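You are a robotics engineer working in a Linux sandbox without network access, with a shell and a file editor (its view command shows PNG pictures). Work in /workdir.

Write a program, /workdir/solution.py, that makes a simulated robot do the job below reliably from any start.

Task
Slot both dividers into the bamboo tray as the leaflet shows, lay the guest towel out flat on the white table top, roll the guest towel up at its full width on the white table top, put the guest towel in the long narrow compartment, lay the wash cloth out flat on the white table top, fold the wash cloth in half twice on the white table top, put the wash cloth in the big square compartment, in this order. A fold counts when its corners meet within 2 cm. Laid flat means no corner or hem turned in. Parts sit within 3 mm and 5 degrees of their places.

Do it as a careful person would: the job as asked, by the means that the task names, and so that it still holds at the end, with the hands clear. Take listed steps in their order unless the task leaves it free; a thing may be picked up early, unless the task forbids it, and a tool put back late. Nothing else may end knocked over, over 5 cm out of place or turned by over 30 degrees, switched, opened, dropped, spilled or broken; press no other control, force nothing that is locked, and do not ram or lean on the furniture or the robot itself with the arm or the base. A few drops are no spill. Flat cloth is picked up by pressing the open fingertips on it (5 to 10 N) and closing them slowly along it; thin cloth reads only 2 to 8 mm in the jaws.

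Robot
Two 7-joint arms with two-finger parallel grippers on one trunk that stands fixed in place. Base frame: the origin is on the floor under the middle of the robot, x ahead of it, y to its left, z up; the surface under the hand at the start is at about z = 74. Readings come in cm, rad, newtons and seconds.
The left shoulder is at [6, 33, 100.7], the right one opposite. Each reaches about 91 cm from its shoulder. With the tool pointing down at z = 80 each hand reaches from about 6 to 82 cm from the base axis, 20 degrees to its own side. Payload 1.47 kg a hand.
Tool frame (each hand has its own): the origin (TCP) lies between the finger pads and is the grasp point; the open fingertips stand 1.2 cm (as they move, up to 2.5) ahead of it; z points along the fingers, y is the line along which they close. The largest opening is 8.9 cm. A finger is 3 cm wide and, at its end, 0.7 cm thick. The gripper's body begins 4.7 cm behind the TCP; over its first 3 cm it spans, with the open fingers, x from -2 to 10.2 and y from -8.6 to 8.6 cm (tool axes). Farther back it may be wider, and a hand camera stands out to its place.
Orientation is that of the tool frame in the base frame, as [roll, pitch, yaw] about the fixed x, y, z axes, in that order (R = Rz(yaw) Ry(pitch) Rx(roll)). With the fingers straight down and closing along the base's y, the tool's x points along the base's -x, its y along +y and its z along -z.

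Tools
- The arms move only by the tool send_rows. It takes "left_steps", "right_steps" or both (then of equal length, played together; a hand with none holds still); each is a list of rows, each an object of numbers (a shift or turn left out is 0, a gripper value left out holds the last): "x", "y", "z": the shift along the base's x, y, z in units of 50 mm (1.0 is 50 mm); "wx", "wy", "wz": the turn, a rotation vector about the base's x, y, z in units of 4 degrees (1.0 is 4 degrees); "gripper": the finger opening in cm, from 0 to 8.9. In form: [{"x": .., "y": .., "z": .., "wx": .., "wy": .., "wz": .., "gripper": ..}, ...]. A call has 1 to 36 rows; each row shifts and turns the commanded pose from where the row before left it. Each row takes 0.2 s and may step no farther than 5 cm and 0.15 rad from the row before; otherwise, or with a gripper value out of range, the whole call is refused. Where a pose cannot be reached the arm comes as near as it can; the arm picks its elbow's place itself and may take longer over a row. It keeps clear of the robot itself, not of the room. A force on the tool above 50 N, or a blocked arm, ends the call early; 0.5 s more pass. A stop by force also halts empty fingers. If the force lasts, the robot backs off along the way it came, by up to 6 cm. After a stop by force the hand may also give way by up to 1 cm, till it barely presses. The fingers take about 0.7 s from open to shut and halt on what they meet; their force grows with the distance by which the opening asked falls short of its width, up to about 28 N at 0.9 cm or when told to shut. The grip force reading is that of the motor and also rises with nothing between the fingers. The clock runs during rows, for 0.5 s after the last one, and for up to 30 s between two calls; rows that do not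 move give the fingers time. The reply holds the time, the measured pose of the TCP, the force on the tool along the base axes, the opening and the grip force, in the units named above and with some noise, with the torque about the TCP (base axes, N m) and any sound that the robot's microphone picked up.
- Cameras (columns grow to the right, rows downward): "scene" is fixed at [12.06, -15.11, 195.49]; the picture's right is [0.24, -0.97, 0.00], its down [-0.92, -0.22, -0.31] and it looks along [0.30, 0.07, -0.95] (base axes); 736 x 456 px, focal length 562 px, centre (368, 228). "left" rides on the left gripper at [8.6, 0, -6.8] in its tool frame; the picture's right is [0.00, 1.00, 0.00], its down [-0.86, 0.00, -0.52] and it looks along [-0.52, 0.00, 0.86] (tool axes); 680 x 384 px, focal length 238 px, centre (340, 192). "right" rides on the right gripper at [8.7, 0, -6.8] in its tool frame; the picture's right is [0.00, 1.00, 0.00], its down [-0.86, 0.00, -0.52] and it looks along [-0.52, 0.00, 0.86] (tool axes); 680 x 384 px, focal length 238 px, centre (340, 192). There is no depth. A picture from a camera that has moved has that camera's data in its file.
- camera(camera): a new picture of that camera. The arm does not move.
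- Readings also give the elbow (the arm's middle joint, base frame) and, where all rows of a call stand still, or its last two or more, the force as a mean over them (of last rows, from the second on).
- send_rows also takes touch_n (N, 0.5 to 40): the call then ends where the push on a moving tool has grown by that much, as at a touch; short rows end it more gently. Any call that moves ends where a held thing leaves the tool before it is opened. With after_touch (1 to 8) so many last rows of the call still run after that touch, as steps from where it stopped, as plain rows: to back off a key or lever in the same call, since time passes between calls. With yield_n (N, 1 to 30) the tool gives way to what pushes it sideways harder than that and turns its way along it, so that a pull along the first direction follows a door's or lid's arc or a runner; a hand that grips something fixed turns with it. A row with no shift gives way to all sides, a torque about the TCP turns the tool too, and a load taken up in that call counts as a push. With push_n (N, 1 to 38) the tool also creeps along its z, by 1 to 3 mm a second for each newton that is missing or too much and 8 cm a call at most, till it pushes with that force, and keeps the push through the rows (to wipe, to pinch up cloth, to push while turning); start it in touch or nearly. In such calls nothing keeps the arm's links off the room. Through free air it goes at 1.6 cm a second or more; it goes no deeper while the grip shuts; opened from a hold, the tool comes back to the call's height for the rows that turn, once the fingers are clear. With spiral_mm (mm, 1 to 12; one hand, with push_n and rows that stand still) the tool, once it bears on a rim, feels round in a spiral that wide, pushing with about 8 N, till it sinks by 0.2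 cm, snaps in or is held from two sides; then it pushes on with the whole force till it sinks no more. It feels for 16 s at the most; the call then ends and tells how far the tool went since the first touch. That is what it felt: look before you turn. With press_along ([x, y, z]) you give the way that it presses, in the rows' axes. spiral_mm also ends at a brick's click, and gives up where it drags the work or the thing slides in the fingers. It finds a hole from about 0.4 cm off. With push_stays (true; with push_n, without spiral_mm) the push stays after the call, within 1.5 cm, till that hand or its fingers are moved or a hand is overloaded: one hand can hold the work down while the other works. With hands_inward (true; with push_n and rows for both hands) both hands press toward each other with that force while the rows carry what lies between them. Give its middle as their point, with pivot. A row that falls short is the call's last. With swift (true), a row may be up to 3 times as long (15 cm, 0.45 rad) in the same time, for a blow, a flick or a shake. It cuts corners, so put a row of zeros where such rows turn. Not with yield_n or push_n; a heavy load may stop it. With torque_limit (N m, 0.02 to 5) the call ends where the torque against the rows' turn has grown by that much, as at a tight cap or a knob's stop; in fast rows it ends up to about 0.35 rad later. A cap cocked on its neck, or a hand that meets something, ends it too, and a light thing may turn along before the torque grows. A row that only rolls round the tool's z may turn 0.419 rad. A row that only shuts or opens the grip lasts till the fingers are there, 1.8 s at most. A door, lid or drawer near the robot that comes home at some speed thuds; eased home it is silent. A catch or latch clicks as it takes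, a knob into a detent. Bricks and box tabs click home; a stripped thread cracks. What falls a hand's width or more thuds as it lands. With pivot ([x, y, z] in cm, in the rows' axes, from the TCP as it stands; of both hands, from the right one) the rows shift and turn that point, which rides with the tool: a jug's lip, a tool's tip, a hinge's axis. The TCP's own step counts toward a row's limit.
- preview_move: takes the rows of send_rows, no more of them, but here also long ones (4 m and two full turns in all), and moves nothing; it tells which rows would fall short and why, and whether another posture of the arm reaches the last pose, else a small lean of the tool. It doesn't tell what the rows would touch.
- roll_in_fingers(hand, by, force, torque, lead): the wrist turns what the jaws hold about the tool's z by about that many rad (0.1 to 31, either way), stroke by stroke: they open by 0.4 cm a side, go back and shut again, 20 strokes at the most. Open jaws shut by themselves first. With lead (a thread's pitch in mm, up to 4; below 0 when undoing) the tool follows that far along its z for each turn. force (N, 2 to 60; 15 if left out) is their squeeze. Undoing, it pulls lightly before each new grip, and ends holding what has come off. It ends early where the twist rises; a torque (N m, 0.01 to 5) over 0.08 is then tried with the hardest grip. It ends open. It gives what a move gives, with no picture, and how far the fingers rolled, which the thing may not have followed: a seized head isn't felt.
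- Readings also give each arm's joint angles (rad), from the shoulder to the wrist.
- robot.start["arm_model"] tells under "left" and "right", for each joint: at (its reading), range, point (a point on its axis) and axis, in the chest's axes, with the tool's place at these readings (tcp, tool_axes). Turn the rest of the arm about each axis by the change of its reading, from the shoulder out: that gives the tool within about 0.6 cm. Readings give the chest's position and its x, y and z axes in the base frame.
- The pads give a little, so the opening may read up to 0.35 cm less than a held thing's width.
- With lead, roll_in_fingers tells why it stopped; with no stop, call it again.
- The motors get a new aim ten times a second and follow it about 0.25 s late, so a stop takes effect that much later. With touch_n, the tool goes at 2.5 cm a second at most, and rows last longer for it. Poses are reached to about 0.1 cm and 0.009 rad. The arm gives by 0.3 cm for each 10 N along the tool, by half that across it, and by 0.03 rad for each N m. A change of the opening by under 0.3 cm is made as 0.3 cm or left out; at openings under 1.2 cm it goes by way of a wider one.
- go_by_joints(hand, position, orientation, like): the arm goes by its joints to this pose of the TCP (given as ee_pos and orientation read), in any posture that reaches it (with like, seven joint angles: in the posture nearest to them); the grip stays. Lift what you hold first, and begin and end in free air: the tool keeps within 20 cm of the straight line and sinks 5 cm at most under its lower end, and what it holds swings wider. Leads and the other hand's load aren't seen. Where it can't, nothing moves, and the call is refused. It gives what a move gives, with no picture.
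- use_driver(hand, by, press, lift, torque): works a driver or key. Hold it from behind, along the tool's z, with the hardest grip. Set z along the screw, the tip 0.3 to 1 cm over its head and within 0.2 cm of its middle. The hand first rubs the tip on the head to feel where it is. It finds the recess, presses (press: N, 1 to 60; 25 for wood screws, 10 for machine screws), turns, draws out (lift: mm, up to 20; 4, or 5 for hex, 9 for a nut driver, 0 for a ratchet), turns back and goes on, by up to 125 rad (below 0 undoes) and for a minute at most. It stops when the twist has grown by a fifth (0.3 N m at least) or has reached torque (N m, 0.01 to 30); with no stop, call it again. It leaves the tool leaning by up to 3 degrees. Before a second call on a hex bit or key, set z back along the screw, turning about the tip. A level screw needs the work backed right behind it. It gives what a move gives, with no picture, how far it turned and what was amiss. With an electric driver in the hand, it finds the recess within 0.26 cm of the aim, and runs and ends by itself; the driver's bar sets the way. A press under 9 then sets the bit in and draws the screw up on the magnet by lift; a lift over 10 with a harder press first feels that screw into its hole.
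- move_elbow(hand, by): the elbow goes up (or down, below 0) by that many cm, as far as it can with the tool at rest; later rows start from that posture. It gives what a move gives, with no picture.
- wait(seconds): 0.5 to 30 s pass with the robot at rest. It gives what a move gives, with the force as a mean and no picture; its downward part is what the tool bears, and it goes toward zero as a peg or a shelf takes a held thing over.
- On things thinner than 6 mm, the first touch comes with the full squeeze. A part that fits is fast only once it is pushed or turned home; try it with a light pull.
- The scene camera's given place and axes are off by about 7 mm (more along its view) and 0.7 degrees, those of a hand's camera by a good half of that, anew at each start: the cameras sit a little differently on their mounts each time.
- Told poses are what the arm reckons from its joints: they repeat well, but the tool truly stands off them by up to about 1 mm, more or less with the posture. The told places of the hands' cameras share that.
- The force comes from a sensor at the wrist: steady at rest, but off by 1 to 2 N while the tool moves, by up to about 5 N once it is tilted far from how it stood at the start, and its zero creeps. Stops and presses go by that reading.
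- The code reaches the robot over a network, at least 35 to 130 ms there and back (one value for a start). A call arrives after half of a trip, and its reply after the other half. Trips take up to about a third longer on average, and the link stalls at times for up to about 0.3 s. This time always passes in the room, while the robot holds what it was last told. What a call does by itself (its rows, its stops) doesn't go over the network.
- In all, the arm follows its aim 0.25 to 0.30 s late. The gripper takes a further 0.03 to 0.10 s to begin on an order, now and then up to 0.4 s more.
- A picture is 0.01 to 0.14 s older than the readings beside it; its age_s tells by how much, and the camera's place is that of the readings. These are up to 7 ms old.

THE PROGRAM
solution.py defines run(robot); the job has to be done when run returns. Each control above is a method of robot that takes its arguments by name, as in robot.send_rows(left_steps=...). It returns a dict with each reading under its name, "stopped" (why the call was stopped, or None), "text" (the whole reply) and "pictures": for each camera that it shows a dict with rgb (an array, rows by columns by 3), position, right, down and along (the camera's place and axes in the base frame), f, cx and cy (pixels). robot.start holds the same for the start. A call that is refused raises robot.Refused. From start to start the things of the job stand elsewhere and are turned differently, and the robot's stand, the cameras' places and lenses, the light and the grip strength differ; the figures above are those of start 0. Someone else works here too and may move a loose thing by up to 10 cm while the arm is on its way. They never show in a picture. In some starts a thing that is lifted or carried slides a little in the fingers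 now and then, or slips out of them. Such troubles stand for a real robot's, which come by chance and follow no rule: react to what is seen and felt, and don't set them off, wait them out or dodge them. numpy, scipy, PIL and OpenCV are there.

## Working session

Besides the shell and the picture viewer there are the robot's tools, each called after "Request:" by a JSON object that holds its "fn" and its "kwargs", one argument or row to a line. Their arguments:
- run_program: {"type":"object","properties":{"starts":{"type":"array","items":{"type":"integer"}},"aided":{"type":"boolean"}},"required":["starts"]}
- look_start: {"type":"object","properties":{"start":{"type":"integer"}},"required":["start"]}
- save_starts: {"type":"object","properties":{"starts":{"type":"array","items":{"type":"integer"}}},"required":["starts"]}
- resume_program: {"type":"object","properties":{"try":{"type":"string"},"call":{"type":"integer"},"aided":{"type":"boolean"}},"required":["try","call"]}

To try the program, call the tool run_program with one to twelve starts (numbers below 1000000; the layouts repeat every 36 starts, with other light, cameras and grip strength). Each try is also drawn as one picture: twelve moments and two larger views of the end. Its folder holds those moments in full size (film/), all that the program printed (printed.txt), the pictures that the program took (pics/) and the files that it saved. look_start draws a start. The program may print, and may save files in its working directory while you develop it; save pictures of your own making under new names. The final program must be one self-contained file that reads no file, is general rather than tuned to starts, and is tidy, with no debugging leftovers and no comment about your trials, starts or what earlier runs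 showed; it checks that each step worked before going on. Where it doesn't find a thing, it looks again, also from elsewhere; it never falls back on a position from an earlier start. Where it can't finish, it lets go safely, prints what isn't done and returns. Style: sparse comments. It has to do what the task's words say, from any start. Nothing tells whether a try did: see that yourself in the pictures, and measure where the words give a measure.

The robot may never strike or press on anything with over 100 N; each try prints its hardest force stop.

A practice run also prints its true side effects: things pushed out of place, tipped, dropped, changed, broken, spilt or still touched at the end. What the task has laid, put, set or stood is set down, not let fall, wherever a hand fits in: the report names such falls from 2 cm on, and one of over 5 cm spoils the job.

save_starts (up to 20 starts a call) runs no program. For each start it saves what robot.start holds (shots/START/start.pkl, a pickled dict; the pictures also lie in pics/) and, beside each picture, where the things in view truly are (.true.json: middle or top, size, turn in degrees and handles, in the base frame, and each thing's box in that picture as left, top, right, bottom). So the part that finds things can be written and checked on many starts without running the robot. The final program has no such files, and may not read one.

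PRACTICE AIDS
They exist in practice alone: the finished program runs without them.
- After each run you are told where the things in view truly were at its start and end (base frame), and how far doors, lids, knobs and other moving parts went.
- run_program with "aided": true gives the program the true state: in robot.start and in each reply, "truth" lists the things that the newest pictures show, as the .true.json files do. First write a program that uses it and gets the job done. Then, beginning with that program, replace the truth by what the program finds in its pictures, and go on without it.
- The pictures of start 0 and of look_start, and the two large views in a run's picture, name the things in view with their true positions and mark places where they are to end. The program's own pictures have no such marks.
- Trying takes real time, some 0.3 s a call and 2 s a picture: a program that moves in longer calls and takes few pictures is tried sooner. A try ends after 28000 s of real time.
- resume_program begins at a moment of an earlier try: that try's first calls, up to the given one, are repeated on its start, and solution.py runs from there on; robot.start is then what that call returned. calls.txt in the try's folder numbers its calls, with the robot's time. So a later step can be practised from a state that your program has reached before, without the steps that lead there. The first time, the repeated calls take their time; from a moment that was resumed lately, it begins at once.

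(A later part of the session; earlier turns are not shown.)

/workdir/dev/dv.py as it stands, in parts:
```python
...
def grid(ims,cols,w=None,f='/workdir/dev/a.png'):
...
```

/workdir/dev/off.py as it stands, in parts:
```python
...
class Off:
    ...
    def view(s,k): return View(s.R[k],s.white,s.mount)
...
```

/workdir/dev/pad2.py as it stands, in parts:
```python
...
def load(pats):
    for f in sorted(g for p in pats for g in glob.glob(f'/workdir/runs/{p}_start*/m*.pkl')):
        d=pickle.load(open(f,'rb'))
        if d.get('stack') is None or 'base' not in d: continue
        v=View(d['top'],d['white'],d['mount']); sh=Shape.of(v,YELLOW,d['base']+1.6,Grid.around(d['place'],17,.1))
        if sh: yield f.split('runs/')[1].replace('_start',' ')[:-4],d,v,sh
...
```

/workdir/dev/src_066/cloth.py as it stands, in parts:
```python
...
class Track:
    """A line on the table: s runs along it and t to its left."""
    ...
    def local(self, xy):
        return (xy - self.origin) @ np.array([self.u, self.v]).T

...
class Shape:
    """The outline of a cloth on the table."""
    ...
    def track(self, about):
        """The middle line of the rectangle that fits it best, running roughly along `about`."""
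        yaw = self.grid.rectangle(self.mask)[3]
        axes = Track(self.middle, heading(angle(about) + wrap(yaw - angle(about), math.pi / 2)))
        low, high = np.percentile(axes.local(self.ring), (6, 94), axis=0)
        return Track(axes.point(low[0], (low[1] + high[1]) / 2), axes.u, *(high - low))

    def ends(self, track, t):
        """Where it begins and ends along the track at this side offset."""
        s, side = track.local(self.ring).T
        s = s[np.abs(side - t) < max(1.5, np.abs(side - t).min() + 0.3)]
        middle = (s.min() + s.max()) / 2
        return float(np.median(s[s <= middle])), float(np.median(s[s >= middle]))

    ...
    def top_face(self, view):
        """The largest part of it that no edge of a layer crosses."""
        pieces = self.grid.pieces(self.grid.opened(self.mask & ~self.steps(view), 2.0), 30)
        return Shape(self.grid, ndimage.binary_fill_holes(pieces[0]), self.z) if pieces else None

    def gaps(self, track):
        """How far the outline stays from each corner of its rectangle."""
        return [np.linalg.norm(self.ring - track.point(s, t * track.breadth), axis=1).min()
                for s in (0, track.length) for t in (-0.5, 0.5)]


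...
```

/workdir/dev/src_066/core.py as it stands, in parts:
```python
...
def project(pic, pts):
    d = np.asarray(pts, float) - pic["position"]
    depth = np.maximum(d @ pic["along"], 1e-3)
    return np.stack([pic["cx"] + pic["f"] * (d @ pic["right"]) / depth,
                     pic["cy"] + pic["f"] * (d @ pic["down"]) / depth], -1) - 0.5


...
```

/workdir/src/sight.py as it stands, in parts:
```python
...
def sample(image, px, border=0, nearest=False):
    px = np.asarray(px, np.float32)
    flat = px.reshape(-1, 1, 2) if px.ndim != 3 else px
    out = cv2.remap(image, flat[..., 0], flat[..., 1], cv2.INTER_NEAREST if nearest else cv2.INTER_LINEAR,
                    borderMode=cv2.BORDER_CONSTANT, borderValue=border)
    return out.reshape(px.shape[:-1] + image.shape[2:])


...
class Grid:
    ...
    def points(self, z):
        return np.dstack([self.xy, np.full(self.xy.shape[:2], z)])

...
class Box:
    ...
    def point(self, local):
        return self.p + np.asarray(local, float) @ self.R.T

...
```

Request:
{"fn": "resume_program", "kwargs": {
  "try": "066_start1272",
  "call": 111,
  "aided": true
}}

```text
start 1272: the program ran to its end; ended at 311 s after 27 calls; force stops 0; side effects: none; picture: runs/074_start1272/film.png
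truly, at the start (base frame, cm): bamboo tray middle [50.0, -46.8, 76.2], turned 5.0 degrees; long divider middle [61.3, -9.8, 76.9], turned -74.0 degrees; short divider middle [56.9, -11.1, 76.9], turned -74.0 degrees; guest towel middle [43.6, 32.7, 76.2], its own corners [[32.5, 28.4, 74.4], [44.0, 22.9, 77.3], [57.7, 23.8, 74.4], [35.3, 35.2, 79.1]], 28% lying open; white table top top [64.0, -5.0, 74.0], turned -90.0 degrees; long narrow compartment top [40.0, -47.6, 74.6], turned 5.0 degrees; wash cloth middle [72.4, 24.6, 76.1], its own corners [[81.7, 14.8, 74.3], [74.0, 26.9, 74.3], [71.8, 35.1, 74.8], [65.6, 18.2, 74.8]], 30% lying open; big square compartment top [55.5, -52.9, 74.6], turned 5.0 degrees; divider rack middle [59.5, -11.1, 74.9], turned -74.0 degrees
truly, at the end (base frame, cm): bamboo tray middle [50.0, -46.8, 76.2], turned 5.0 degrees; long divider middle [61.3, -9.8, 76.9], turned -74.0 degrees; short divider middle [56.9, -11.1, 76.9], turned -74.0 degrees; guest towel middle [78.5, 54.2, 75.7], its own corners [[67.5, 42.7, 74.6], [77.8, 43.4, 76.5], [92.6, 48.2, 74.6], [70.1, 56.7, 77.4]], 35% lying open; white table top top [64.0, -5.0, 74.0], turned -90.0 degrees; long narrow compartment top [40.0, -47.6, 74.6], turned 5.0 degrees; wash cloth middle [46.1, 13.2, 75.2], its own corners [[52.0, 6.2, 74.9], [52.4, 5.9, 76.1], [52.5, 7.2, 76.4], [52.1, 7.0, 74.3]], 28% lying open; big square compartment top [55.5, -52.9, 74.6], turned 5.0 degrees; divider rack middle [59.5, -11.1, 74.9], turned -74.0 degrees
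touch 1.5200344205764083 [0.2 0.7 2.4]
[-0.1  0.8  2.4]
touch 1.4400004390478358 [-0.2  0.   3.1]
[-0.4  1.2  2.7]
[13 286s] TIDY True [ 14.3  12.6   1.3   1.4  14.2   0.2 169.2] max 1.3 s[1.  0.2 0.  1.3] t[0.4 0.4 0.  0.1]
[20 299s] TIDY True [ 14.5  12.8   1.4   1.4  14.2   0.3 169.5] max 1.3 s[1.1 0.3 0.  1.3] t[0.4 0.4 0.  0. ]
[27 311s] TIDY True [ 14.5  12.8   1.3   1.3  14.2   0.2 170.7] max 1.3 s[1.1 0.3 0.  1.3] t[0.4 0.5 0.  0. ]
```

```bash
cd /workdir; for d in runs/067_start*; do grep -A3 'TIDY True' $d/log.txt | egrep 'pinch|TIDY' | sed 's/\[[0-9]* [0-9]*s\]//; s/TIDY True \[[^]]*\]//' | paste - - > /tmp/a; grep TRAY $d/log.txt | sed 's/.*max/max/' | paste /tmp/a - | sed "s/^/${d##*start}/; s/  */ /g"; done; grep -h "STOWED V" runs/066*/log.txt | cut -c1-200
```

```text
1297 max 1.4 s[1.4 0.5 0. 0.3] t[0. 0.3 0.1 0.2]	 pinch [('r', 2.09, 0.02)]	max 1.7 s[1.4 0.6 0. 0.6] t[1.3 0.7 0.3 0. ]
1303 max 1.3 s[1.3 0. 0. 0. ] t[0.2 0.6 0. 0.4]	 pinch [('r', 1.97, 0.02)]	max 1.7 s[1.5 0.2 0. 0.5] t[1.3 1. 0.4 0. ]
1306 max 1.4 s[0.9 0. 0.7 1.4] t[0.2 0.5 0. 0.1]	 pinch [('r', 1.87, 0.01)]	max 1.9 s[1.5 0. 0.7 1.5] t[0. 1.2 0.4 0.5]
1309 max 1.5 s[1.4 0. 0.1 1.1] t[0. 0.2 0.7 1. ]	 pinch [('r', 2.08, 0.02)]	max 1.7 s[1.2 0. 0.3 1. ] t[0.4 0.1 0. 1.4]
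1309 max 1.9 s[1.5 0. 1.4 1.9] t[0.1 0.6 0. 0.7]	 pinch [('r', 2.01, 0.01)]	max 2.7 s[2.4 0. 1.4 1.7] t[0. 1.3 0.7 1.2]
1312 max 1.6 s[1.2 0.2 0. 1.6] t[0. 0. 0.1 0.4]	 pinch [('r', 2.08, 0.01)]	max 1.9 s[1.3 0. 0. 1. ] t[0. 0.1 0.1 1.7]
1312 max 1.9 s[1. 0.3 0. 1.8] t[0.6 0.5 0.4 0. ]	 pinch [('r', 2.04, 0.01)]	max 2.5 s[2.4 0.4 0. 1.7] t[0. 1.1 0.9 0.6]
1312 max 2.0 s[0.9 0.3 0. 1.8] t[0.6 1.3 0.8 0. ]	 pinch [('r', 1.88, 0.01)]	max 2.4 s[1.2 0. 0. 1.5] t[0. 2. 1.9 1.8]
1315 max 1.5 s[1. 0. 0.7 1.5] t[0. 0.6 0.4 0.5]	 pinch [('r', 2.28, 0.01)]	max 1.9 s[1.6 0. 0.8 1.6] t[0. 1. 0.7 0.8]
1318 max 1.3 s[1.2 0. 0.1 1.3] t[0. 0.4 0.7 0.2]	 pinch [('r', 2.0, 0.01)]	max 1.3 s[1.3 0.1 0. 1.3] t[0.3 0.2 0.3 0. ]
1321 max 1.1 s[1.1 0.2 0. 0.5] t[0. 0.2 0.1 0.7]	 pinch [('r', 2.01, 0.01)]	max 1.5 s[1.5 0.3 0. 1.3] t[0. 0.3 0.1 0.4]
1321 max 1.7 s[1.1 0.3 0. 1.6] t[0.3 0.7 0.5 0. ]	 pinch [('r', 1.86, 0.01)]	max 1.6 s[1.5 0.2 0. 1.6] t[0. 0.6 0.5 0.4]
1324 max 1.9 s[0.9 0.4 0. 1.8] t[0.4 0.4 0.7 0. ]	 pinch [('r', 2.03, 0.01)]	max 1.8 s[1.3 0. 0.3 1.8] t[0. 0.4 0.1 0. ]
1327 max 2.0 s[0.8 0.2 0. 1.9] t[0.7 0.9 0.7 0. ]	 pinch [('r', 1.79, 0.01)]	max 2.2 s[1.9 0.1 0. 1.7] t[0. 1.3 1. 0.9]
1330 max 0.9 s[0.9 0. 0.1 0.4] t[0.3 0.2 0. 0. ]	 pinch [('r', 2.01, 0.01)]	max 1.5 s[1.5 0. 0. 0.6] t[0. 0.1 0.2 0.3]
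[196 455s] STOWED V 3 False 3.2>3.8 w 1.88 15.5x13.6 top 3.9 ds [ 0.2  0.1 -0.1  0.2] dt [-0.7 -0.4  0.4  1.1] off [-0.4 -1.2] img 4
[156 384s] STOWED V 1 True 1.4>1.9 w 2.04 13.9x14.0 top 3.4 ds [-0.2 -0.1  0.1  0.4] dt [-0.3  0.1 -0.1 -0.2] off [-0.1 -1. ] img 2
[217 516s] STOWED V 6 False 3.4>3.9 w 2.16 14.7x13.0 top 3.8 ds [-0.1  0.  -0.   0.5] dt [-0.3 -0.3  0.3  0.1] off [-0.1 -0.9] img 7
[185 446s] STOWED V 3 False 2.8>3.0 w 1.79 15.2x13.6 top 3.6 ds [ 0.   0.1 -0.1 -0.5] dt [-0.1 -0.2  0.2  1.5] off [ 0.1 -1.4] img 4
[123 288s] STOWED V 2 False 3.0>3.0 w 2.01 14.4x13.3 top 3.9 ds [-0.2  0.  -0.   0.5] dt [-0.7 -0.2  0.2  0. ] off [-0.1 -0.9] img 3
[178 421s] STOWED V 3 False 4.1>2.7 w 2.24 14.3x13.6 top 4.3 ds [-1.2  0.  -0.  -0.1] dt [-2.3  0.1 -0.1  0.3] off [-0.1 -0.6] img 4
[136 320s] STOWED V 1 True 1.5>1.9 w 2.27 14.0x13.8 top 3.7 ds [ 0.1 -0.   0.   0.2] dt [ 0.3  0.  -0.  -0.5] off [ 0.  -1.1] img 2
[197 452s] STOWED V 6 False 2.2>2.3 w 1.89 15.0x13.9 top 3.9 ds [ 0.  -0.2  0.2  0.2] dt [-0.6 -0.   0.  -0.3] off [-0.2 -1.5] img 7
[154 361s] STOWED V 1 False 2.3>2.5 w 1.89 14.3x13.5 top 3.8 ds [ 0.3 -0.1  0.1 -0.3] dt [-0.4 -0.3  0.3  1. ] off [ 0.1 -1.3] img 2
[215 489s] STOWED V 6 False 3.0>2.5 w 2.03 14.5x14.0 top 3.7 ds [-0.4 -0.1  0.1 -1. ] dt [-0.   0.  -0.   1.3] off [ 0.4 -1.5] img 7
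[143 336s] STOWED V 2 False 2.3>2.3 w 1.72 14.4x13.2 top 4.2 ds [ 0.1 -0.   0.   0.3] dt [-0.8 -0.3  0.3  0.2] off [-0.1 -1. ] img 3
```

```bash
cd /workdir; cat > dev/pad3.py <<'EOF'
from pad2 import *
def rim(sh,view,track,t,thr):
    """distance from the outline's start along track to the innermost layer edge"""
    start=sh.ends(track,t)[0]; s=np.arange(-1,5.5,.1)
    lines=np.array([[at(track.point(start+k,t+j),sh.z) for k in s] for j in np.linspace(-.7,.7,7)])
    light=sample(view.light,project(view.pic,lines)).mean(0)
    g=np.gradient(light,.1); g=np.abs(g-ndimage.median_filter(g,21,mode='nearest'))
    idx=np.flatnonzero((g>thr)&(g==ndimage.maximum_filter1d(g,5))&(s<4)&(s>0))
    return start,(s[idx[-1]] if len(idx) else 0.0)
rows=[]
for n,d,v,sh in load(['065','066','067']):
    tr=sh.track(LEFTWARD); ac=Track(tr.point(0,-tr.breadth/2),tr.v); thr=float(sys.argv[1])
    a,ds=rim(sh,v,tr,-tr.breadth/2+2.8,thr); b_,dt=rim(sh,v,ac,-4.0,thr)
    a2=sh.ends(tr,-tr.breadth/2+2.8)[0]
    loc=tr.local(d['stack'][:,:2]); loc-=loc.min(0); m=distance.pdist(loc).max()
    notch=sh.gaps(tr)[0]
    rows.append((m,f"{n} {'T' if d['base']>74.1 else ' '} {m:.1f} s{loc[:,0]} t{loc[:,1]} | ds {ds:.1f} ({ds-loc[3,0]:.1f}) dt {dt:.1f} ({dt-loc[3,1]:.1f}) gap {notch:.1f} {tr.length:.1f}x{tr.breadth:.1f} a{sh.area:.0f}"))
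for m,r in sorted(rows):
    if m<3.3: print(r)
EOF
cd dev; python3 pad3.py 0.08 | sed 's/  */ /g; s/\[ /[/g'
```

```text
067 1330/m01 0.9 s[0.9 0.0 0.1 0.4] t[0.3 0.2 0.0 0.0] | ds 0.5 (0.1) dt 0.0 (0.0) gap 0.6 14.0x14.2 a197
065 1227/m04 T 1.0 s[0.7 0.3 0.0 1.0] t[0.0 0.8 0.7 0.7] | ds 0.6 (-0.4) dt 0.0 (-0.7) gap 1.4 14.2x12.4 a156
067 1321/m01 1.1 s[1.1 0.2 0.0 0.6] t[0.0 0.2 0.1 0.7] | ds 0.5 (-0.1) dt 0.4 (-0.3) gap 0.6 14.6x13.7 a197
065 1227/m03 T 1.2 s[0.7 0.3 0.0 1.0] t[0.0 1.1 0.9 0.8] | ds 0.0 (-1.0) dt 3.4 (2.6) gap 2.4 13.9x13.5 a161
065 1227/m01 1.2 s[1.2 0.4 0.0 0.8] t[0.3 0.3 0.0 0.8] | ds 0.4 (-0.4) dt 0.0 (-0.8) gap 0.7 14.6x14.1 a199
065 1239/m01 1.3 s[1.0 0.1 0.0 0.8] t[0.6 0.0 0.3 1.1] | ds 1.0 (0.2) dt 0.7 (-0.4) gap 0.6 14.3x13.9 a196
065 1228/m02 T 1.3 s[0.3 0.0 0.1 1.2] t[0.3 0.0 1.0 0.5] | ds 0.5 (-0.7) dt 3.4 (2.9) gap 1.4 13.9x12.4 a154
067 1318/m01 1.3 s[1.2 0.0 0.1 1.3] t[0.0 0.4 0.7 0.2] | ds 1.4 (0.1) dt 0.0 (-0.2) gap 0.8 14.1x13.9 a194
067 1318/m02 T 1.3 s[1.3 0.1 0.0 1.3] t[0.3 0.2 0.3 0.0] | ds 1.2 (-0.1) dt 0.0 (0.0) gap 0.6 14.4x13.9 a195
065 1227/m06 T 1.3 s[1.0 0.3 0.0 1.3] t[0.0 0.6 0.5 0.7] | ds 1.4 (0.1) dt 0.0 (-0.7) gap 1.9 12.1x14.3 a153
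067 1303/m02 1.3 s[1.3 0.0 0.0 0.0] t[0.2 0.6 0.0 0.4] | ds 0.0 (-0.0) dt 0.0 (-0.4) gap 0.7 14.4x14.0 a199
065 1228/m03 T 1.4 s[0.6 0.0 0.1 0.9] t[0.2 0.0 1.2 1.0] | ds 0.5 (-0.4) dt 3.6 (2.6) gap 1.4 14.5x11.5 a149
065 1227/m05 T 1.4 s[0.7 0.2 0.0 1.2] t[0.0 1.2 1.2 1.1] | ds 0.7 (-0.5) dt 4.0 (2.9) gap 1.4 14.2x12.8 a164
067 1297/m01 1.4 s[1.4 0.5 0.0 0.3] t[0.0 0.3 0.1 0.2] | ds 0.3 (-0.0) dt 0.0 (-0.2) gap 1.1 14.7x14.3 a202
067 1306/m01 1.4 s[0.9 0.0 0.7 1.4] t[0.2 0.5 0.0 0.1] | ds 1.1 (-0.3) dt 0.0 (-0.1) gap 1.0 14.3x14.3 a201
065 1238/m01 1.4 s[0.7 0.2 0.0 1.4] t[0.1 0.0 0.4 0.5] | ds 1.2 (-0.2) dt 0.1 (-0.4) gap 0.6 14.2x13.7 a192
066 1262/m01 1.4 s[0.7 0.0 0.2 1.4] t[0.4 0.3 0.2 0.0] | ds 1.4 (-0.0) dt 0.0 (0.0) gap 0.9 14.0x14.4 a202
066 1265/m01 1.5 s[0.9 0.6 0.0 1.4] t[0.0 0.9 0.5 0.1] | ds 1.3 (-0.1) dt 0.0 (-0.1) gap 0.7 14.2x14.0 a198
066 1270/m01 1.5 s[1.0 0.0 0.8 1.4] t[0.3 0.4 0.3 0.0] | ds 1.1 (-0.3) dt 0.0 (0.0) gap 1.2 14.3x14.4 a202
065 1228/m04 T 1.5 s[0.6 0.1 0.0 0.9] t[0.2 0.0 1.3 1.2] | ds 0.6 (-0.3) dt 0.9 (-0.3) gap 1.1 14.7x11.7 a157
067 1309/m01 1.5 s[1.4 0.0 0.1 1.1] t[0.0 0.2 0.7 1.0] | ds 1.3 (0.2) dt 0.6 (-0.4) gap 0.5 14.4x13.9 a195
065 1232/m01 1.5 s[0.8 0.2 0.0 1.5] t[0.1 0.1 0.1 0.0] | ds 1.5 (0.0) dt 0.0 (0.0) gap 1.0 14.3x14.2 a199
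067 1321/m02 T 1.5 s[1.5 0.3 0.0 1.3] t[0.0 0.3 0.1 0.4] | ds 1.0 (-0.3) dt 0.6 (0.2) gap 0.7 14.9x13.3 a190
067 1315/m01 1.5 s[1.0 0.0 0.7 1.5] t[0.0 0.6 0.4 0.5] | ds 1.3 (-0.2) dt 0.0 (-0.5) gap 1.0 14.5x14.0 a199
066 1272/m01 1.5 s[0.8 0.0 0.2 1.5] t[0.3 0.3 0.0 0.1] | ds 1.1 (-0.4) dt 0.0 (-0.1) gap 0.3 13.9x14.2 a197
067 1330/m02 T 1.5 s[1.5 0.0 0.0 0.6] t[0.0 0.2 0.3 0.3] | ds 0.1 (-0.5) dt 0.1 (-0.2) gap 0.6 14.6x14.2 a203
065 1228/m01 1.5 s[0.4 0.0 0.3 1.5] t[0.4 0.3 0.7 0.0] | ds 1.2 (-0.3) dt 0.0 (0.0) gap 1.2 13.8x14.4 a196
067 1321/m04 T 1.6 s[1.5 0.2 0.0 1.6] t[0.0 0.6 0.5 0.4] | ds 1.3 (-0.3) dt 0.0 (-0.4) gap 0.6 14.1x13.7 a186
066 1263/m01 1.6 s[0.6 0.0 0.1 1.5] t[0.2 0.0 0.2 0.7] | ds 1.5 (0.0) dt 0.7 (0.0) gap 0.5 14.1x13.8 a193
067 1312/m01 1.6 s[1.2 0.2 0.0 1.6] t[0.0 0.0 0.1 0.4] | ds 1.5 (-0.1) dt 0.5 (0.1) gap 0.5 14.0x13.9 a194
065 1234/m01 1.6 s[1.2 0.1 0.0 1.3] t[0.0 1.2 0.5 1.2] | ds 1.6 (0.3) dt 0.1 (-1.1) gap 0.6 14.3x13.8 a194
067 1309/m02 T 1.7 s[1.2 0.0 0.3 1.0] t[0.4 0.1 0.0 1.5] | ds 1.1 (0.1) dt 1.3 (-0.2) gap 0.3 14.5x13.0 a181
067 1303/m03 T 1.7 s[1.5 0.2 0.0 0.5] t[1.3 1.0 0.4 0.0] | ds 0.1 (-0.4) dt 0.1 (0.1) gap 0.7 14.6x13.9 a197
065 1238/m02 T 1.7 s[1.1 0.8 0.0 1.7] t[1.5 0.0 0.5 0.2] | ds 1.4 (-0.3) dt 0.0 (-0.2) gap 0.8 14.5x13.2 a186
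067 1321/m03 1.7 s[1.1 0.3 0.0 1.7] t[0.2 0.7 0.4 0.0] | ds 1.3 (-0.4) dt 0.0 (0.0) gap 1.0 14.0x14.5 a200
066 1274/m01 1.7 s[1.7 0.8 0.0 1.7] t[0.0 1.1 0.3 0.2] | ds 2.1 (0.4) dt 0.0 (-0.2) gap 1.2 15.2x14.4 a211
067 1297/m02 T 1.7 s[1.4 0.6 0.0 0.6] t[1.3 0.7 0.3 0.0] | ds 0.4 (-0.2) dt 0.0 (0.0) gap 0.7 14.7x13.9 a198
066 1265/m02 T 1.8 s[1.7 1.0 0.0 1.3] t[0.0 1.0 0.5 0.0] | ds 1.1 (-0.2) dt 0.0 (0.0) gap 1.2 14.5x14.4 a205
067 1324/m02 T 1.8 s[1.3 0.0 0.3 1.8] t[0.0 0.4 0.1 0.0] | ds 1.3 (-0.5) dt 0.1 (0.1) gap 0.6 14.3x14.2 a199
066 1266/m01 1.8 s[1.2 0.0 0.3 0.8] t[0.0 1.4 0.6 0.6] | ds 0.5 (-0.3) dt 0.0 (-0.6) gap 0.9 13.8x13.9 a190
067 1312/m03 1.9 s[1.0 0.3 0.0 1.8] t[0.5 0.5 0.4 0.0] | ds 1.8 (-0.0) dt 0.0 (0.0) gap 0.8 14.2x14.4 a201
067 1312/m02 T 1.9 s[1.3 0.0 0.0 1.0] t[0.0 0.1 0.1 1.7] | ds 1.3 (0.3) dt 1.3 (-0.4) gap 0.3 14.6x13.6 a190
066 1272/m02 T 1.9 s[0.9 0.0 0.3 1.8] t[1.0 0.7 0.4 0.0] | ds 1.0 (-0.8) dt 0.0 (0.0) gap 0.5 14.1x13.9 a189
067 1324/m01 1.9 s[0.9 0.4 0.0 1.8] t[0.4 0.4 0.7 0.0] | ds 1.6 (-0.2) dt 0.0 (0.0) gap 1.1 14.0x14.4 a201
065 1238/m05 T 1.9 s[0.7 0.4 0.0 1.9] t[0.9 0.0 0.2 0.0] | ds 1.8 (-0.1) dt 3.4 (3.4) gap 0.6 15.0x11.7 a161
065 1238/m03 T 1.9 s[1.0 0.5 0.0 1.9] t[0.8 0.0 0.5 0.1] | ds 1.7 (-0.2) dt 0.0 (-0.1) gap 0.7 14.4x14.2 a199
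067 1309/m03 1.9 s[1.5 0.0 1.4 1.9] t[0.1 0.6 0.0 0.7] | ds 1.3 (-0.6) dt 0.1 (-0.6) gap 0.8 14.4x14.0 a198
067 1315/m02 T 1.9 s[1.6 0.0 0.8 1.6] t[0.0 1.0 0.7 0.8] | ds 1.1 (-0.5) dt 0.1 (-0.7) gap 0.8 14.5x14.0 a197
065 1224/m01 1.9 s[1.3 0.0 0.6 1.2] t[0.0 0.1 0.1 1.6] | ds 1.7 (0.5) dt 3.6 (2.0) gap 0.5 14.4x13.8 a197
067 1306/m02 T 1.9 s[1.5 0.0 0.7 1.5] t[0.0 1.2 0.4 0.5] | ds 0.9 (-0.6) dt 0.0 (-0.5) gap 0.9 14.5x14.1 a198
066 1262/m02 T 1.9 s[0.5 0.0 0.3 1.9] t[0.3 0.6 0.3 0.0] | ds 1.3 (-0.6) dt 0.0 (0.0) gap 0.7 14.0x14.1 a194
065 1229/m01 2.0 s[1.7 0.6 0.0 1.6] t[0.5 0.0 0.7 1.7] | ds 1.3 (-0.3) dt 1.1 (-0.6) gap 0.5 14.3x13.9 a197
065 1230/m01 2.0 s[1.1 0.4 0.0 1.8] t[0.0 0.9 0.5 1.3] | ds 1.8 (-0.0) dt 0.8 (-0.5) gap 0.5 14.5x13.7 a195
066 1281/m01 2.0 s[1.4 0.0 1.3 1.3] t[0.0 0.0 0.0 1.5] | ds 0.6 (-0.7) dt 1.2 (-0.3) gap 0.8 14.1x14.2 a194
067 1312/m05 2.0 s[0.9 0.3 0.0 1.8] t[0.6 1.2 0.7 0.0] | ds 1.4 (-0.4) dt 0.0 (0.0) gap 1.0 14.0x14.7 a204
067 1327/m01 2.0 s[0.8 0.2 0.0 1.9] t[0.7 0.9 0.7 0.0] | ds 1.6 (-0.3) dt 0.0 (0.0) gap 1.0 14.0x14.7 a203
067 1303/m01 2.0 s[1.4 0.8 0.0 1.9] t[1.0 1.0 0.7 0.0] | ds 1.6 (-0.3) dt 0.0 (0.0) gap 1.5 15.2x14.9 a216
065 1238/m06 T 2.0 s[0.9 0.5 0.0 2.0] t[1.0 0.0 0.3 0.0] | ds 1.8 (-0.2) dt 0.0 (0.0) gap 0.8 15.1x11.7 a163
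065 1227/m02 T 2.0 s[1.8 0.2 0.0 0.9] t[0.0 0.8 0.8 1.3] | ds 0.6 (-0.3) dt 0.0 (-1.3) gap 1.7 11.2x14.8 a153
065 1230/m05 T 2.1 s[1.3 0.8 0.0 1.6] t[0.0 0.6 0.2 1.5] | ds 1.7 (0.1) dt 1.4 (-0.1) gap 0.4 14.6x12.2 a168
065 1238/m04 T 2.1 s[0.9 0.5 0.0 2.1] t[1.2 0.1 0.4 0.0] | ds 1.8 (-0.3) dt 0.0 (0.0) gap 0.7 14.8x12.3 a170
065 1232/m04 T 2.2 s[1.2 0.9 0.0 2.2] t[0.0 1.0 1.3 1.3] | ds 1.7 (-0.5) dt 0.4 (-0.9) gap 1.1 15.0x11.3 a159
066 1272/m06 T 2.2 s[2.2 0.6 0.0 1.7] t[1.1 0.1 1.2 0.0] | ds 1.3 (-0.4) dt 0.0 (0.0) gap 1.3 14.9x14.4 a209
067 1327/m02 T 2.2 s[1.9 0.1 0.0 1.7] t[0.0 1.3 1.1 0.9] | ds 1.4 (-0.3) dt 0.1 (-0.8) gap 0.9 14.2x14.3 a195
065 1226/m01 2.2 s[0.5 0.0 0.6 2.1] t[0.3 0.8 0.6 0.0] | ds 1.9 (-0.2) dt 0.0 (0.0) gap 1.1 14.1x14.4 a201
066 1277/m01 2.3 s[1.1 0.1 0.0 1.7] t[0.0 1.9 1.0 0.3] | ds 1.6 (-0.1) dt 0.0 (-0.3) gap 1.3 14.1x14.4 a201
066 1281/m02 T 2.3 s[2.2 0.0 1.4 1.7] t[1.6 0.9 0.0 1.7] | ds 0.9 (-0.8) dt 1.0 (-0.7) gap 1.1 14.3x14.4 a200
066 1272/m07 T 2.3 s[2.0 0.3 0.0 1.7] t[0.9 0.4 1.5 0.0] | ds 1.5 (-0.2) dt 0.0 (0.0) gap 1.9 15.1x13.9 a198
066 1260/m01 2.3 s[0.6 0.0 0.1 2.0] t[0.7 1.1 0.7 0.0] | ds 2.0 (-0.0) dt 0.0 (0.0) gap 1.0 14.4x14.6 a203
066 1281/m03 T 2.3 s[2.3 0.0 1.5 2.0] t[0.6 0.4 0.0 1.6] | ds 1.0 (-1.0) dt 1.3 (-0.3) gap 0.9 14.4x13.2 a179
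067 1312/m06 T 2.4 s[1.2 0.0 0.0 1.5] t[0.0 2.1 2.0 1.8] | ds 1.1 (-0.4) dt 0.5 (-1.3) gap 1.3 14.4x13.6 a183
065 1232/m02 T 2.4 s[1.0 0.8 0.0 2.4] t[0.0 0.8 1.3 0.9] | ds 1.7 (-0.7) dt 0.0 (-0.9) gap 1.2 14.8x11.7 a159
065 1230/m04 T 2.4 s[2.1 0.5 0.0 1.8] t[0.3 1.5 0.0 1.6] | ds 1.7 (-0.1) dt 1.5 (-0.1) gap 0.6 14.3x13.1 a172
066 1264/m01 2.4 s[0.7 0.2 0.0 1.8] t[0.3 1.8 1.3 0.0] | ds 1.6 (-0.2) dt 0.0 (0.0) gap 1.7 14.2x14.4 a201
066 1277/m05 T 2.4 s[1.9 1.1 0.0 1.6] t[0.9 0.0 1.9 0.1] | ds 1.2 (-0.4) dt 0.0 (-0.1) gap 1.2 14.3x14.0 a197
066 1262/m08 T 2.5 s[1.9 1.2 0.0 1.5] t[0.0 0.3 1.6 1.4] | ds 1.2 (-0.3) dt 0.5 (-0.9) gap 1.1 14.3x14.1 a196
066 1277/m02 T 2.5 s[1.5 0.0 0.1 1.4] t[0.0 2.0 1.6 1.6] | ds 1.3 (-0.1) dt 0.3 (-1.3) gap 1.1 14.4x13.7 a185
065 1230/m06 T 2.5 s[1.2 0.6 0.0 1.8] t[0.0 1.6 0.9 2.4] | ds 1.7 (-0.1) dt 1.9 (-0.5) gap 0.9 15.1x11.3 a157
065 1230/m02 T 2.5 s[1.0 0.6 0.0 1.7] t[1.4 2.4 0.0 1.0] | ds 1.7 (-0.0) dt 0.0 (-1.0) gap 0.7 14.6x12.8 a174
066 1277/m07 T 2.5 s[2.1 1.0 0.0 0.5] t[0.3 0.0 1.7 1.7] | ds 0.6 (0.1) dt 0.9 (-0.8) gap 1.3 14.6x14.1 a196
066 1272/m08 T 2.5 s[2.1 0.9 0.0 1.3] t[1.4 0.2 2.1 0.0] | ds 0.9 (-0.4) dt 0.0 (0.0) gap 1.1 14.8x14.3 a207
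065 1232/m03 T 2.5 s[1.0 1.1 0.0 2.4] t[0.0 0.3 1.0 0.4] | ds 1.5 (-0.9) dt 0.0 (-0.4) gap 1.6 15.3x10.6 a149
067 1312/m04 T 2.5 s[2.4 0.4 0.0 1.7] t[0.0 1.0 0.8 0.6] | ds 1.4 (-0.3) dt 0.0 (-0.6) gap 1.1 14.3x12.9 a171
066 1262/m05 T 2.6 s[1.9 1.0 0.0 2.3] t[0.4 0.0 1.2 0.1] | ds 1.8 (-0.5) dt 0.0 (-0.1) gap 1.1 14.8x14.1 a202
065 1235/m01 2.6 s[0.6 0.0 0.0 2.6] t[0.1 0.0 0.2 0.6] | ds 2.4 (-0.2) dt 0.4 (-0.2) gap 0.4 14.4x13.8 a197
067 1309/m04 T 2.7 s[2.4 0.0 1.4 1.7] t[0.0 1.2 0.7 1.1] | ds 1.1 (-0.6) dt 0.0 (-1.1) gap 1.4 14.3x14.4 a198
065 1230/m03 T 2.7 s[1.4 0.6 0.0 1.3] t[2.3 1.4 0.0 1.0] | ds 1.1 (-0.2) dt 0.1 (-0.9) gap 1.8 12.3x14.1 a162
066 1270/m04 T 2.7 s[2.6 0.0 0.3 0.5] t[0.0 0.9 1.2 1.0] | ds 0.0 (-0.5) dt 0.0 (-1.0) gap 1.4 14.4x13.7 a185
066 1265/m03 T 2.8 s[2.6 1.0 0.0 2.4] t[0.4 2.0 1.4 0.0] | ds 1.8 (-0.6) dt 0.0 (0.0) gap 1.6 15.6x14.3 a209
065 1234/m02 T 2.9 s[1.5 0.3 0.0 2.0] t[0.0 2.6 2.0 1.7] | ds 1.9 (-0.1) dt 1.1 (-0.6) gap 1.7 15.2x13.0 a186
066 1262/m04 T 2.9 s[2.6 1.1 0.0 2.6] t[1.5 0.6 1.3 0.0] | ds 2.0 (-0.6) dt 0.0 (0.0) gap 1.5 15.3x14.4 a210
066 1272/m05 T 2.9 s[2.0 1.1 0.0 2.0] t[2.0 0.4 2.1 0.0] | ds 1.5 (-0.5) dt 0.0 (0.0) gap 1.5 15.0x14.2 a207
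066 1277/m06 T 3.0 s[2.7 1.3 0.0 1.6] t[0.3 0.0 1.6 0.5] | ds 1.3 (-0.3) dt 0.0 (-0.5) gap 1.4 14.8x14.3 a205
066 1270/m02 T 3.0 s[2.9 0.0 0.6 1.2] t[1.3 0.4 1.0 0.0] | ds 0.7 (-0.5) dt 0.9 (0.9) gap 0.8 14.1x14.4 a198
066 1265/m04 T 3.0 s[2.6 1.1 0.0 1.9] t[0.0 1.6 1.4 1.2] | ds 1.6 (-0.3) dt 0.0 (-1.2) gap 1.1 15.4x13.8 a201
066 1266/m02 T 3.0 s[2.8 0.0 0.0 0.6] t[0.3 1.5 0.3 0.0] | ds 0.0 (-0.6) dt 0.0 (0.0) gap 0.8 14.6x13.8 a192
066 1266/m03 T 3.0 s[2.6 0.1 0.0 1.0] t[0.0 1.8 1.1 0.6] | ds 0.6 (-0.4) dt 0.0 (-0.6) gap 1.0 14.5x13.4 a185
065 1230/m08 T 3.1 s[1.1 0.4 0.0 1.8] t[0.0 1.3 1.5 3.0] | ds 1.7 (-0.1) dt 2.3 (-0.7) gap 0.9 14.4x12.9 a172
066 1277/m08 T 3.1 s[2.9 1.4 0.0 0.9] t[0.6 0.0 1.6 0.1] | ds 0.3 (-0.6) dt 0.0 (-0.1) gap 1.1 14.4x14.8 a206
065 1230/m09 T 3.1 s[0.9 0.2 0.0 1.8] t[0.0 1.4 1.4 2.9] | ds 1.7 (-0.1) dt 2.4 (-0.5) gap 1.1 14.3x12.8 a173
066 1272/m11 T 3.1 s[2.2 0.6 0.0 1.8] t[2.5 1.3 2.5 0.0] | ds 1.2 (-0.6) dt 0.0 (0.0) gap 1.6 15.0x14.5 a211
066 1260/m03 T 3.2 s[2.7 0.5 0.0 2.5] t[0.8 2.4 2.0 0.0] | ds 1.7 (-0.8) dt 0.0 (0.0) gap 2.0 15.6x14.3 a213
066 1272/m09 T 3.3 s[2.9 1.0 0.0 2.0] t[2.0 1.4 2.6 0.0] | ds 1.3 (-0.7) dt 0.0 (0.0) gap 1.6 15.0x14.5 a211
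066 1277/m04 T 3.3 s[3.1 0.8 0.0 1.7] t[2.4 0.0 1.9 0.7] | ds 1.4 (-0.3) dt 0.0 (-0.7) gap 0.8 14.8x14.3 a203
```

```bash
cd /workdir; cat > dev/pad4.py <<'EOF'
from pad2 import *
thr,sig=float(sys.argv[1]),float(sys.argv[2])
def steps(self,view):
    light=sample(view.light,project(view.pic,self.grid.points(self.z)))
    fine=cv2.GaussianBlur(light,(0,0),1)-cv2.medianBlur(np.clip((light-light[self.mask].mean())*100+170,0,255).astype(np.uint8),int(sig/self.grid.step)|1)*0
    g=np.array(np.gradient(fine,self.grid.step)); n=int(sig/self.grid.step)|1
    m=np.hypot(*g)
    return m-ndimage.grey_opening(m,n)>thr
Shape.steps=steps
rows=[];ims=[]
for n,d,v,sh in load(['065','066','067']):
    tr=sh.track(LEFTWARD); loc=tr.local(d['stack'][:,:2]); loc-=loc.min(0); m=distance.pdist(loc).max()
    if d['base']>74.1 and not n.startswith('067') and not n.endswith('m02'): continue
    top=sh.top_face(v); ac=Track(tr.origin,tr.v)
    ds=top.ends(tr,-4)[0]-sh.ends(tr,-4)[0]; dt=top.ends(ac,-4.5)[0]-sh.ends(ac,-4.5)[0]
    rows.append((m,f"{n} {'T' if d['base']>74.1 else ' '} {m:.1f} | ds {ds:.1f} ({ds-loc[3,0]:.1f}) dt {dt:.1f} ({dt-loc[3,1]:.1f}) h {math.hypot(ds,dt):.1f} gap {sh.gaps(tr)[0]:.2f} a{sh.area:.0f} top {top.area:.0f}"))
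    if n.startswith('067'): im=np.dstack([sh.steps(v)*255,top.mask*120,sh.mask*120]).astype(np.uint8)[::-1,::-1][70:270,70:270]; ims.append(im.copy())
for m,r in sorted(rows): print(r)
mosaic(ims,8,190)
EOF
cd dev; python3 pad4.py 0.11 1.1
```

```text
067 1330/m01   0.9 | ds 2.2 (1.8) dt 1.2 (1.2) h 2.5 gap 0.64 a197 top 164
067 1321/m01   1.1 | ds 0.8 (0.2) dt 0.6 (-0.1) h 1.0 gap 0.61 a197 top 168
065 1227/m01   1.2 | ds 0.8 (-0.0) dt 0.2 (-0.6) h 0.8 gap 0.66 a199 top 177
065 1239/m01   1.3 | ds 1.3 (0.5) dt 1.2 (0.1) h 1.8 gap 0.60 a196 top 162
065 1228/m02 T 1.3 | ds 3.2 (2.1) dt 2.9 (2.4) h 4.4 gap 1.42 a154 top 103
067 1318/m01   1.3 | ds 1.8 (0.5) dt 0.2 (0.0) h 1.8 gap 0.77 a194 top 164
067 1318/m02 T 1.3 | ds 1.5 (0.2) dt 0.4 (0.4) h 1.6 gap 0.60 a195 top 162
067 1303/m02   1.3 | ds 0.4 (0.3) dt 0.2 (-0.2) h 0.4 gap 0.66 a199 top 178
067 1297/m01   1.4 | ds 0.6 (0.3) dt 0.2 (0.1) h 0.7 gap 1.10 a202 top 177
067 1306/m01   1.4 | ds 1.5 (0.1) dt 0.3 (0.1) h 1.5 gap 0.96 a201 top 173
065 1238/m01   1.4 | ds 1.6 (0.1) dt 0.4 (-0.1) h 1.6 gap 0.60 a192 top 162
066 1262/m01   1.4 | ds 1.7 (0.3) dt 0.2 (0.2) h 1.8 gap 0.89 a202 top 164
066 1265/m01   1.5 | ds 1.7 (0.3) dt 0.2 (0.1) h 1.7 gap 0.68 a198 top 169
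066 1270/m01   1.5 | ds 1.5 (0.1) dt 0.2 (0.2) h 1.5 gap 1.25 a202 top 173
067 1309/m01   1.5 | ds 1.6 (0.5) dt 0.9 (-0.1) h 1.8 gap 0.45 a195 top 158
065 1232/m01   1.5 | ds 1.9 (0.4) dt 0.2 (0.2) h 1.9 gap 1.04 a199 top 162
067 1321/m02 T 1.5 | ds 3.4 (2.1) dt 1.0 (0.5) h 3.5 gap 0.72 a190 top 153
067 1315/m01   1.5 | ds 1.6 (0.1) dt 0.2 (-0.2) h 1.7 gap 0.95 a199 top 171
066 1272/m01   1.5 | ds 1.4 (-0.1) dt 0.2 (0.1) h 1.4 gap 0.35 a197 top 165
067 1330/m02 T 1.5 | ds 0.8 (0.2) dt 0.5 (0.2) h 1.0 gap 0.58 a203 top 170
065 1228/m01   1.5 | ds 1.4 (-0.1) dt 0.2 (0.2) h 1.4 gap 1.21 a196 top 149
067 1321/m04 T 1.6 | ds 1.5 (-0.1) dt 0.4 (0.0) h 1.6 gap 0.62 a186 top 153
066 1263/m01   1.6 | ds 1.8 (0.4) dt 0.9 (0.2) h 2.1 gap 0.48 a193 top 135
067 1312/m01   1.6 | ds 1.8 (0.2) dt 0.8 (0.4) h 1.9 gap 0.45 a194 top 153
065 1234/m01   1.6 | ds 2.0 (0.7) dt 0.4 (-0.8) h 2.1 gap 0.63 a194 top 131
067 1309/m02 T 1.7 | ds 3.6 (2.6) dt 1.5 (0.1) h 3.9 gap 0.34 a181 top 136
067 1303/m03 T 1.7 | ds 0.6 (0.1) dt 0.5 (0.5) h 0.8 gap 0.68 a197 top 168
065 1238/m02 T 1.7 | ds 1.7 (0.1) dt 0.4 (0.2) h 1.8 gap 0.78 a186 top 153
067 1321/m03   1.7 | ds 1.6 (-0.0) dt 0.2 (0.2) h 1.6 gap 1.00 a200 top 161
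066 1274/m01   1.7 | ds 2.5 (0.8) dt 0.4 (0.2) h 2.5 gap 1.19 a211 top 152
067 1297/m02 T 1.7 | ds 0.6 (-0.0) dt 0.4 (0.4) h 0.7 gap 0.70 a198 top 170
066 1265/m02 T 1.8 | ds 1.5 (0.1) dt 0.3 (0.3) h 1.5 gap 1.19 a205 top 171
067 1324/m02 T 1.8 | ds 1.6 (-0.2) dt 0.5 (0.5) h 1.7 gap 0.56 a199 top 161
066 1266/m01   1.8 | ds 0.9 (0.1) dt 0.3 (-0.3) h 1.0 gap 0.89 a190 top 170
067 1312/m03   1.9 | ds 2.0 (0.2) dt 0.2 (0.2) h 2.0 gap 0.81 a201 top 163
067 1312/m02 T 1.9 | ds 3.7 (2.7) dt 1.5 (-0.2) h 4.0 gap 0.27 a190 top 148
066 1272/m02 T 1.9 | ds 1.3 (-0.4) dt 0.4 (0.4) h 1.4 gap 0.53 a189 top 160
067 1324/m01   1.9 | ds 1.9 (0.1) dt 0.2 (0.2) h 1.9 gap 1.05 a201 top 162
067 1309/m03   1.9 | ds 1.7 (-0.2) dt 0.4 (-0.3) h 1.7 gap 0.76 a198 top 162
067 1315/m02 T 1.9 | ds 1.5 (-0.1) dt 0.5 (-0.3) h 1.6 gap 0.77 a197 top 164
065 1224/m01   1.9 | ds 7.0 (5.8) dt 5.4 (3.8) h 8.8 gap 0.48 a197 top 38
067 1306/m02 T 1.9 | ds 1.3 (-0.2) dt 0.4 (-0.1) h 1.3 gap 0.86 a198 top 168
066 1262/m02 T 1.9 | ds 1.6 (-0.2) dt 0.3 (0.3) h 1.7 gap 0.66 a194 top 159
065 1229/m01   2.0 | ds 1.7 (0.1) dt 1.4 (-0.4) h 2.2 gap 0.48 a197 top 149
065 1230/m01   2.0 | ds 2.2 (0.4) dt 1.0 (-0.3) h 2.4 gap 0.46 a195 top 120
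066 1281/m01   2.0 | ds 3.0 (1.7) dt 1.5 (-0.0) h 3.3 gap 0.85 a194 top 152
067 1312/m05   2.0 | ds 1.7 (-0.2) dt 0.2 (0.2) h 1.7 gap 1.04 a204 top 163
067 1327/m01   2.0 | ds 1.9 (0.0) dt 0.2 (0.2) h 1.9 gap 1.02 a203 top 163
067 1303/m01   2.0 | ds 2.1 (0.2) dt 0.2 (0.2) h 2.1 gap 1.52 a216 top 175
065 1227/m02 T 2.0 | ds 0.9 (-0.0) dt 0.3 (-1.0) h 0.9 gap 1.72 a153 top 130
067 1327/m02 T 2.2 | ds 1.7 (-0.0) dt 0.5 (-0.4) h 1.8 gap 0.88 a195 top 154
065 1226/m01   2.2 | ds 2.2 (0.1) dt 0.2 (0.2) h 2.2 gap 1.06 a201 top 151
066 1277/m01   2.3 | ds 1.9 (0.3) dt 0.2 (-0.1) h 1.9 gap 1.28 a201 top 160
066 1281/m02 T 2.3 | ds 1.2 (-0.5) dt 1.2 (-0.5) h 1.7 gap 1.08 a200 top 160
066 1260/m01   2.3 | ds 2.3 (0.3) dt 0.2 (0.2) h 2.3 gap 1.03 a203 top 160
067 1312/m06 T 2.4 | ds 1.4 (-0.1) dt 0.8 (-1.0) h 1.6 gap 1.27 a183 top 150
065 1232/m02 T 2.4 | ds 3.3 (1.0) dt 4.2 (3.3) h 5.4 gap 1.23 a159 top 116
066 1264/m01   2.4 | ds 2.0 (0.2) dt 0.2 (0.2) h 2.0 gap 1.67 a201 top 162
066 1277/m02 T 2.5 | ds 1.6 (0.2) dt 0.6 (-1.0) h 1.7 gap 1.06 a185 top 150
065 1230/m02 T 2.5 | ds 3.9 (2.1) dt 0.3 (-0.7) h 3.9 gap 0.75 a174 top 133
067 1312/m04 T 2.5 | ds 1.6 (-0.1) dt 4.9 (4.3) h 5.2 gap 1.11 a171 top 133
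065 1235/m01   2.6 | ds 2.7 (0.1) dt 0.9 (0.4) h 2.9 gap 0.37 a197 top 144
067 1309/m04 T 2.7 | ds 1.5 (-0.2) dt 0.5 (-0.7) h 1.6 gap 1.42 a198 top 163
065 1234/m02 T 2.9 | ds 4.2 (2.2) dt 1.4 (-0.3) h 4.5 gap 1.73 a186 top 132
066 1270/m02 T 3.0 | ds 1.0 (-0.2) dt 0.4 (0.4) h 1.1 gap 0.80 a198 top 170
066 1266/m02 T 3.0 | ds 0.5 (-0.1) dt 0.4 (0.4) h 0.7 gap 0.82 a192 top 138
066 1260/m02 T 3.5 | ds 1.6 (-0.3) dt 0.3 (0.3) h 1.6 gap 1.76 a203 top 168
065 1226/m02 T 3.6 | ds 2.0 (-0.4) dt 0.5 (0.5) h 2.0 gap 1.78 a191 top 149
065 1235/m02 T 3.9 | ds 4.1 (0.7) dt 2.5 (2.0) h 4.8 gap 1.74 a178 top 126
065 1239/m02 T 3.9 | ds 1.6 (0.5) dt 0.7 (-0.3) h 1.8 gap 1.87 a147 top 117
065 1229/m02 T 4.2 | ds 3.9 (2.4) dt 1.2 (-0.5) h 4.0 gap 0.32 a161 top 119
066 1263/m02 T 4.9 | ds 4.3 (2.1) dt 2.1 (0.6) h 4.7 gap 1.75 a195 top 93
066 1264/m02 T 6.9 | ds 4.1 (-1.7) dt 2.2 (2.2) h 4.7 gap 2.15 a220 top 149
065 1224/m02 T 14.7 | ds 1.8 (1.8) dt 5.0 (1.0) h 5.3 gap 4.94 a144 top 46
066 1274/m02 T 20.1 | ds 2.2 (-0.9) dt 1.3 (1.3) h 2.5 gap 1.93 a219 top 164
```

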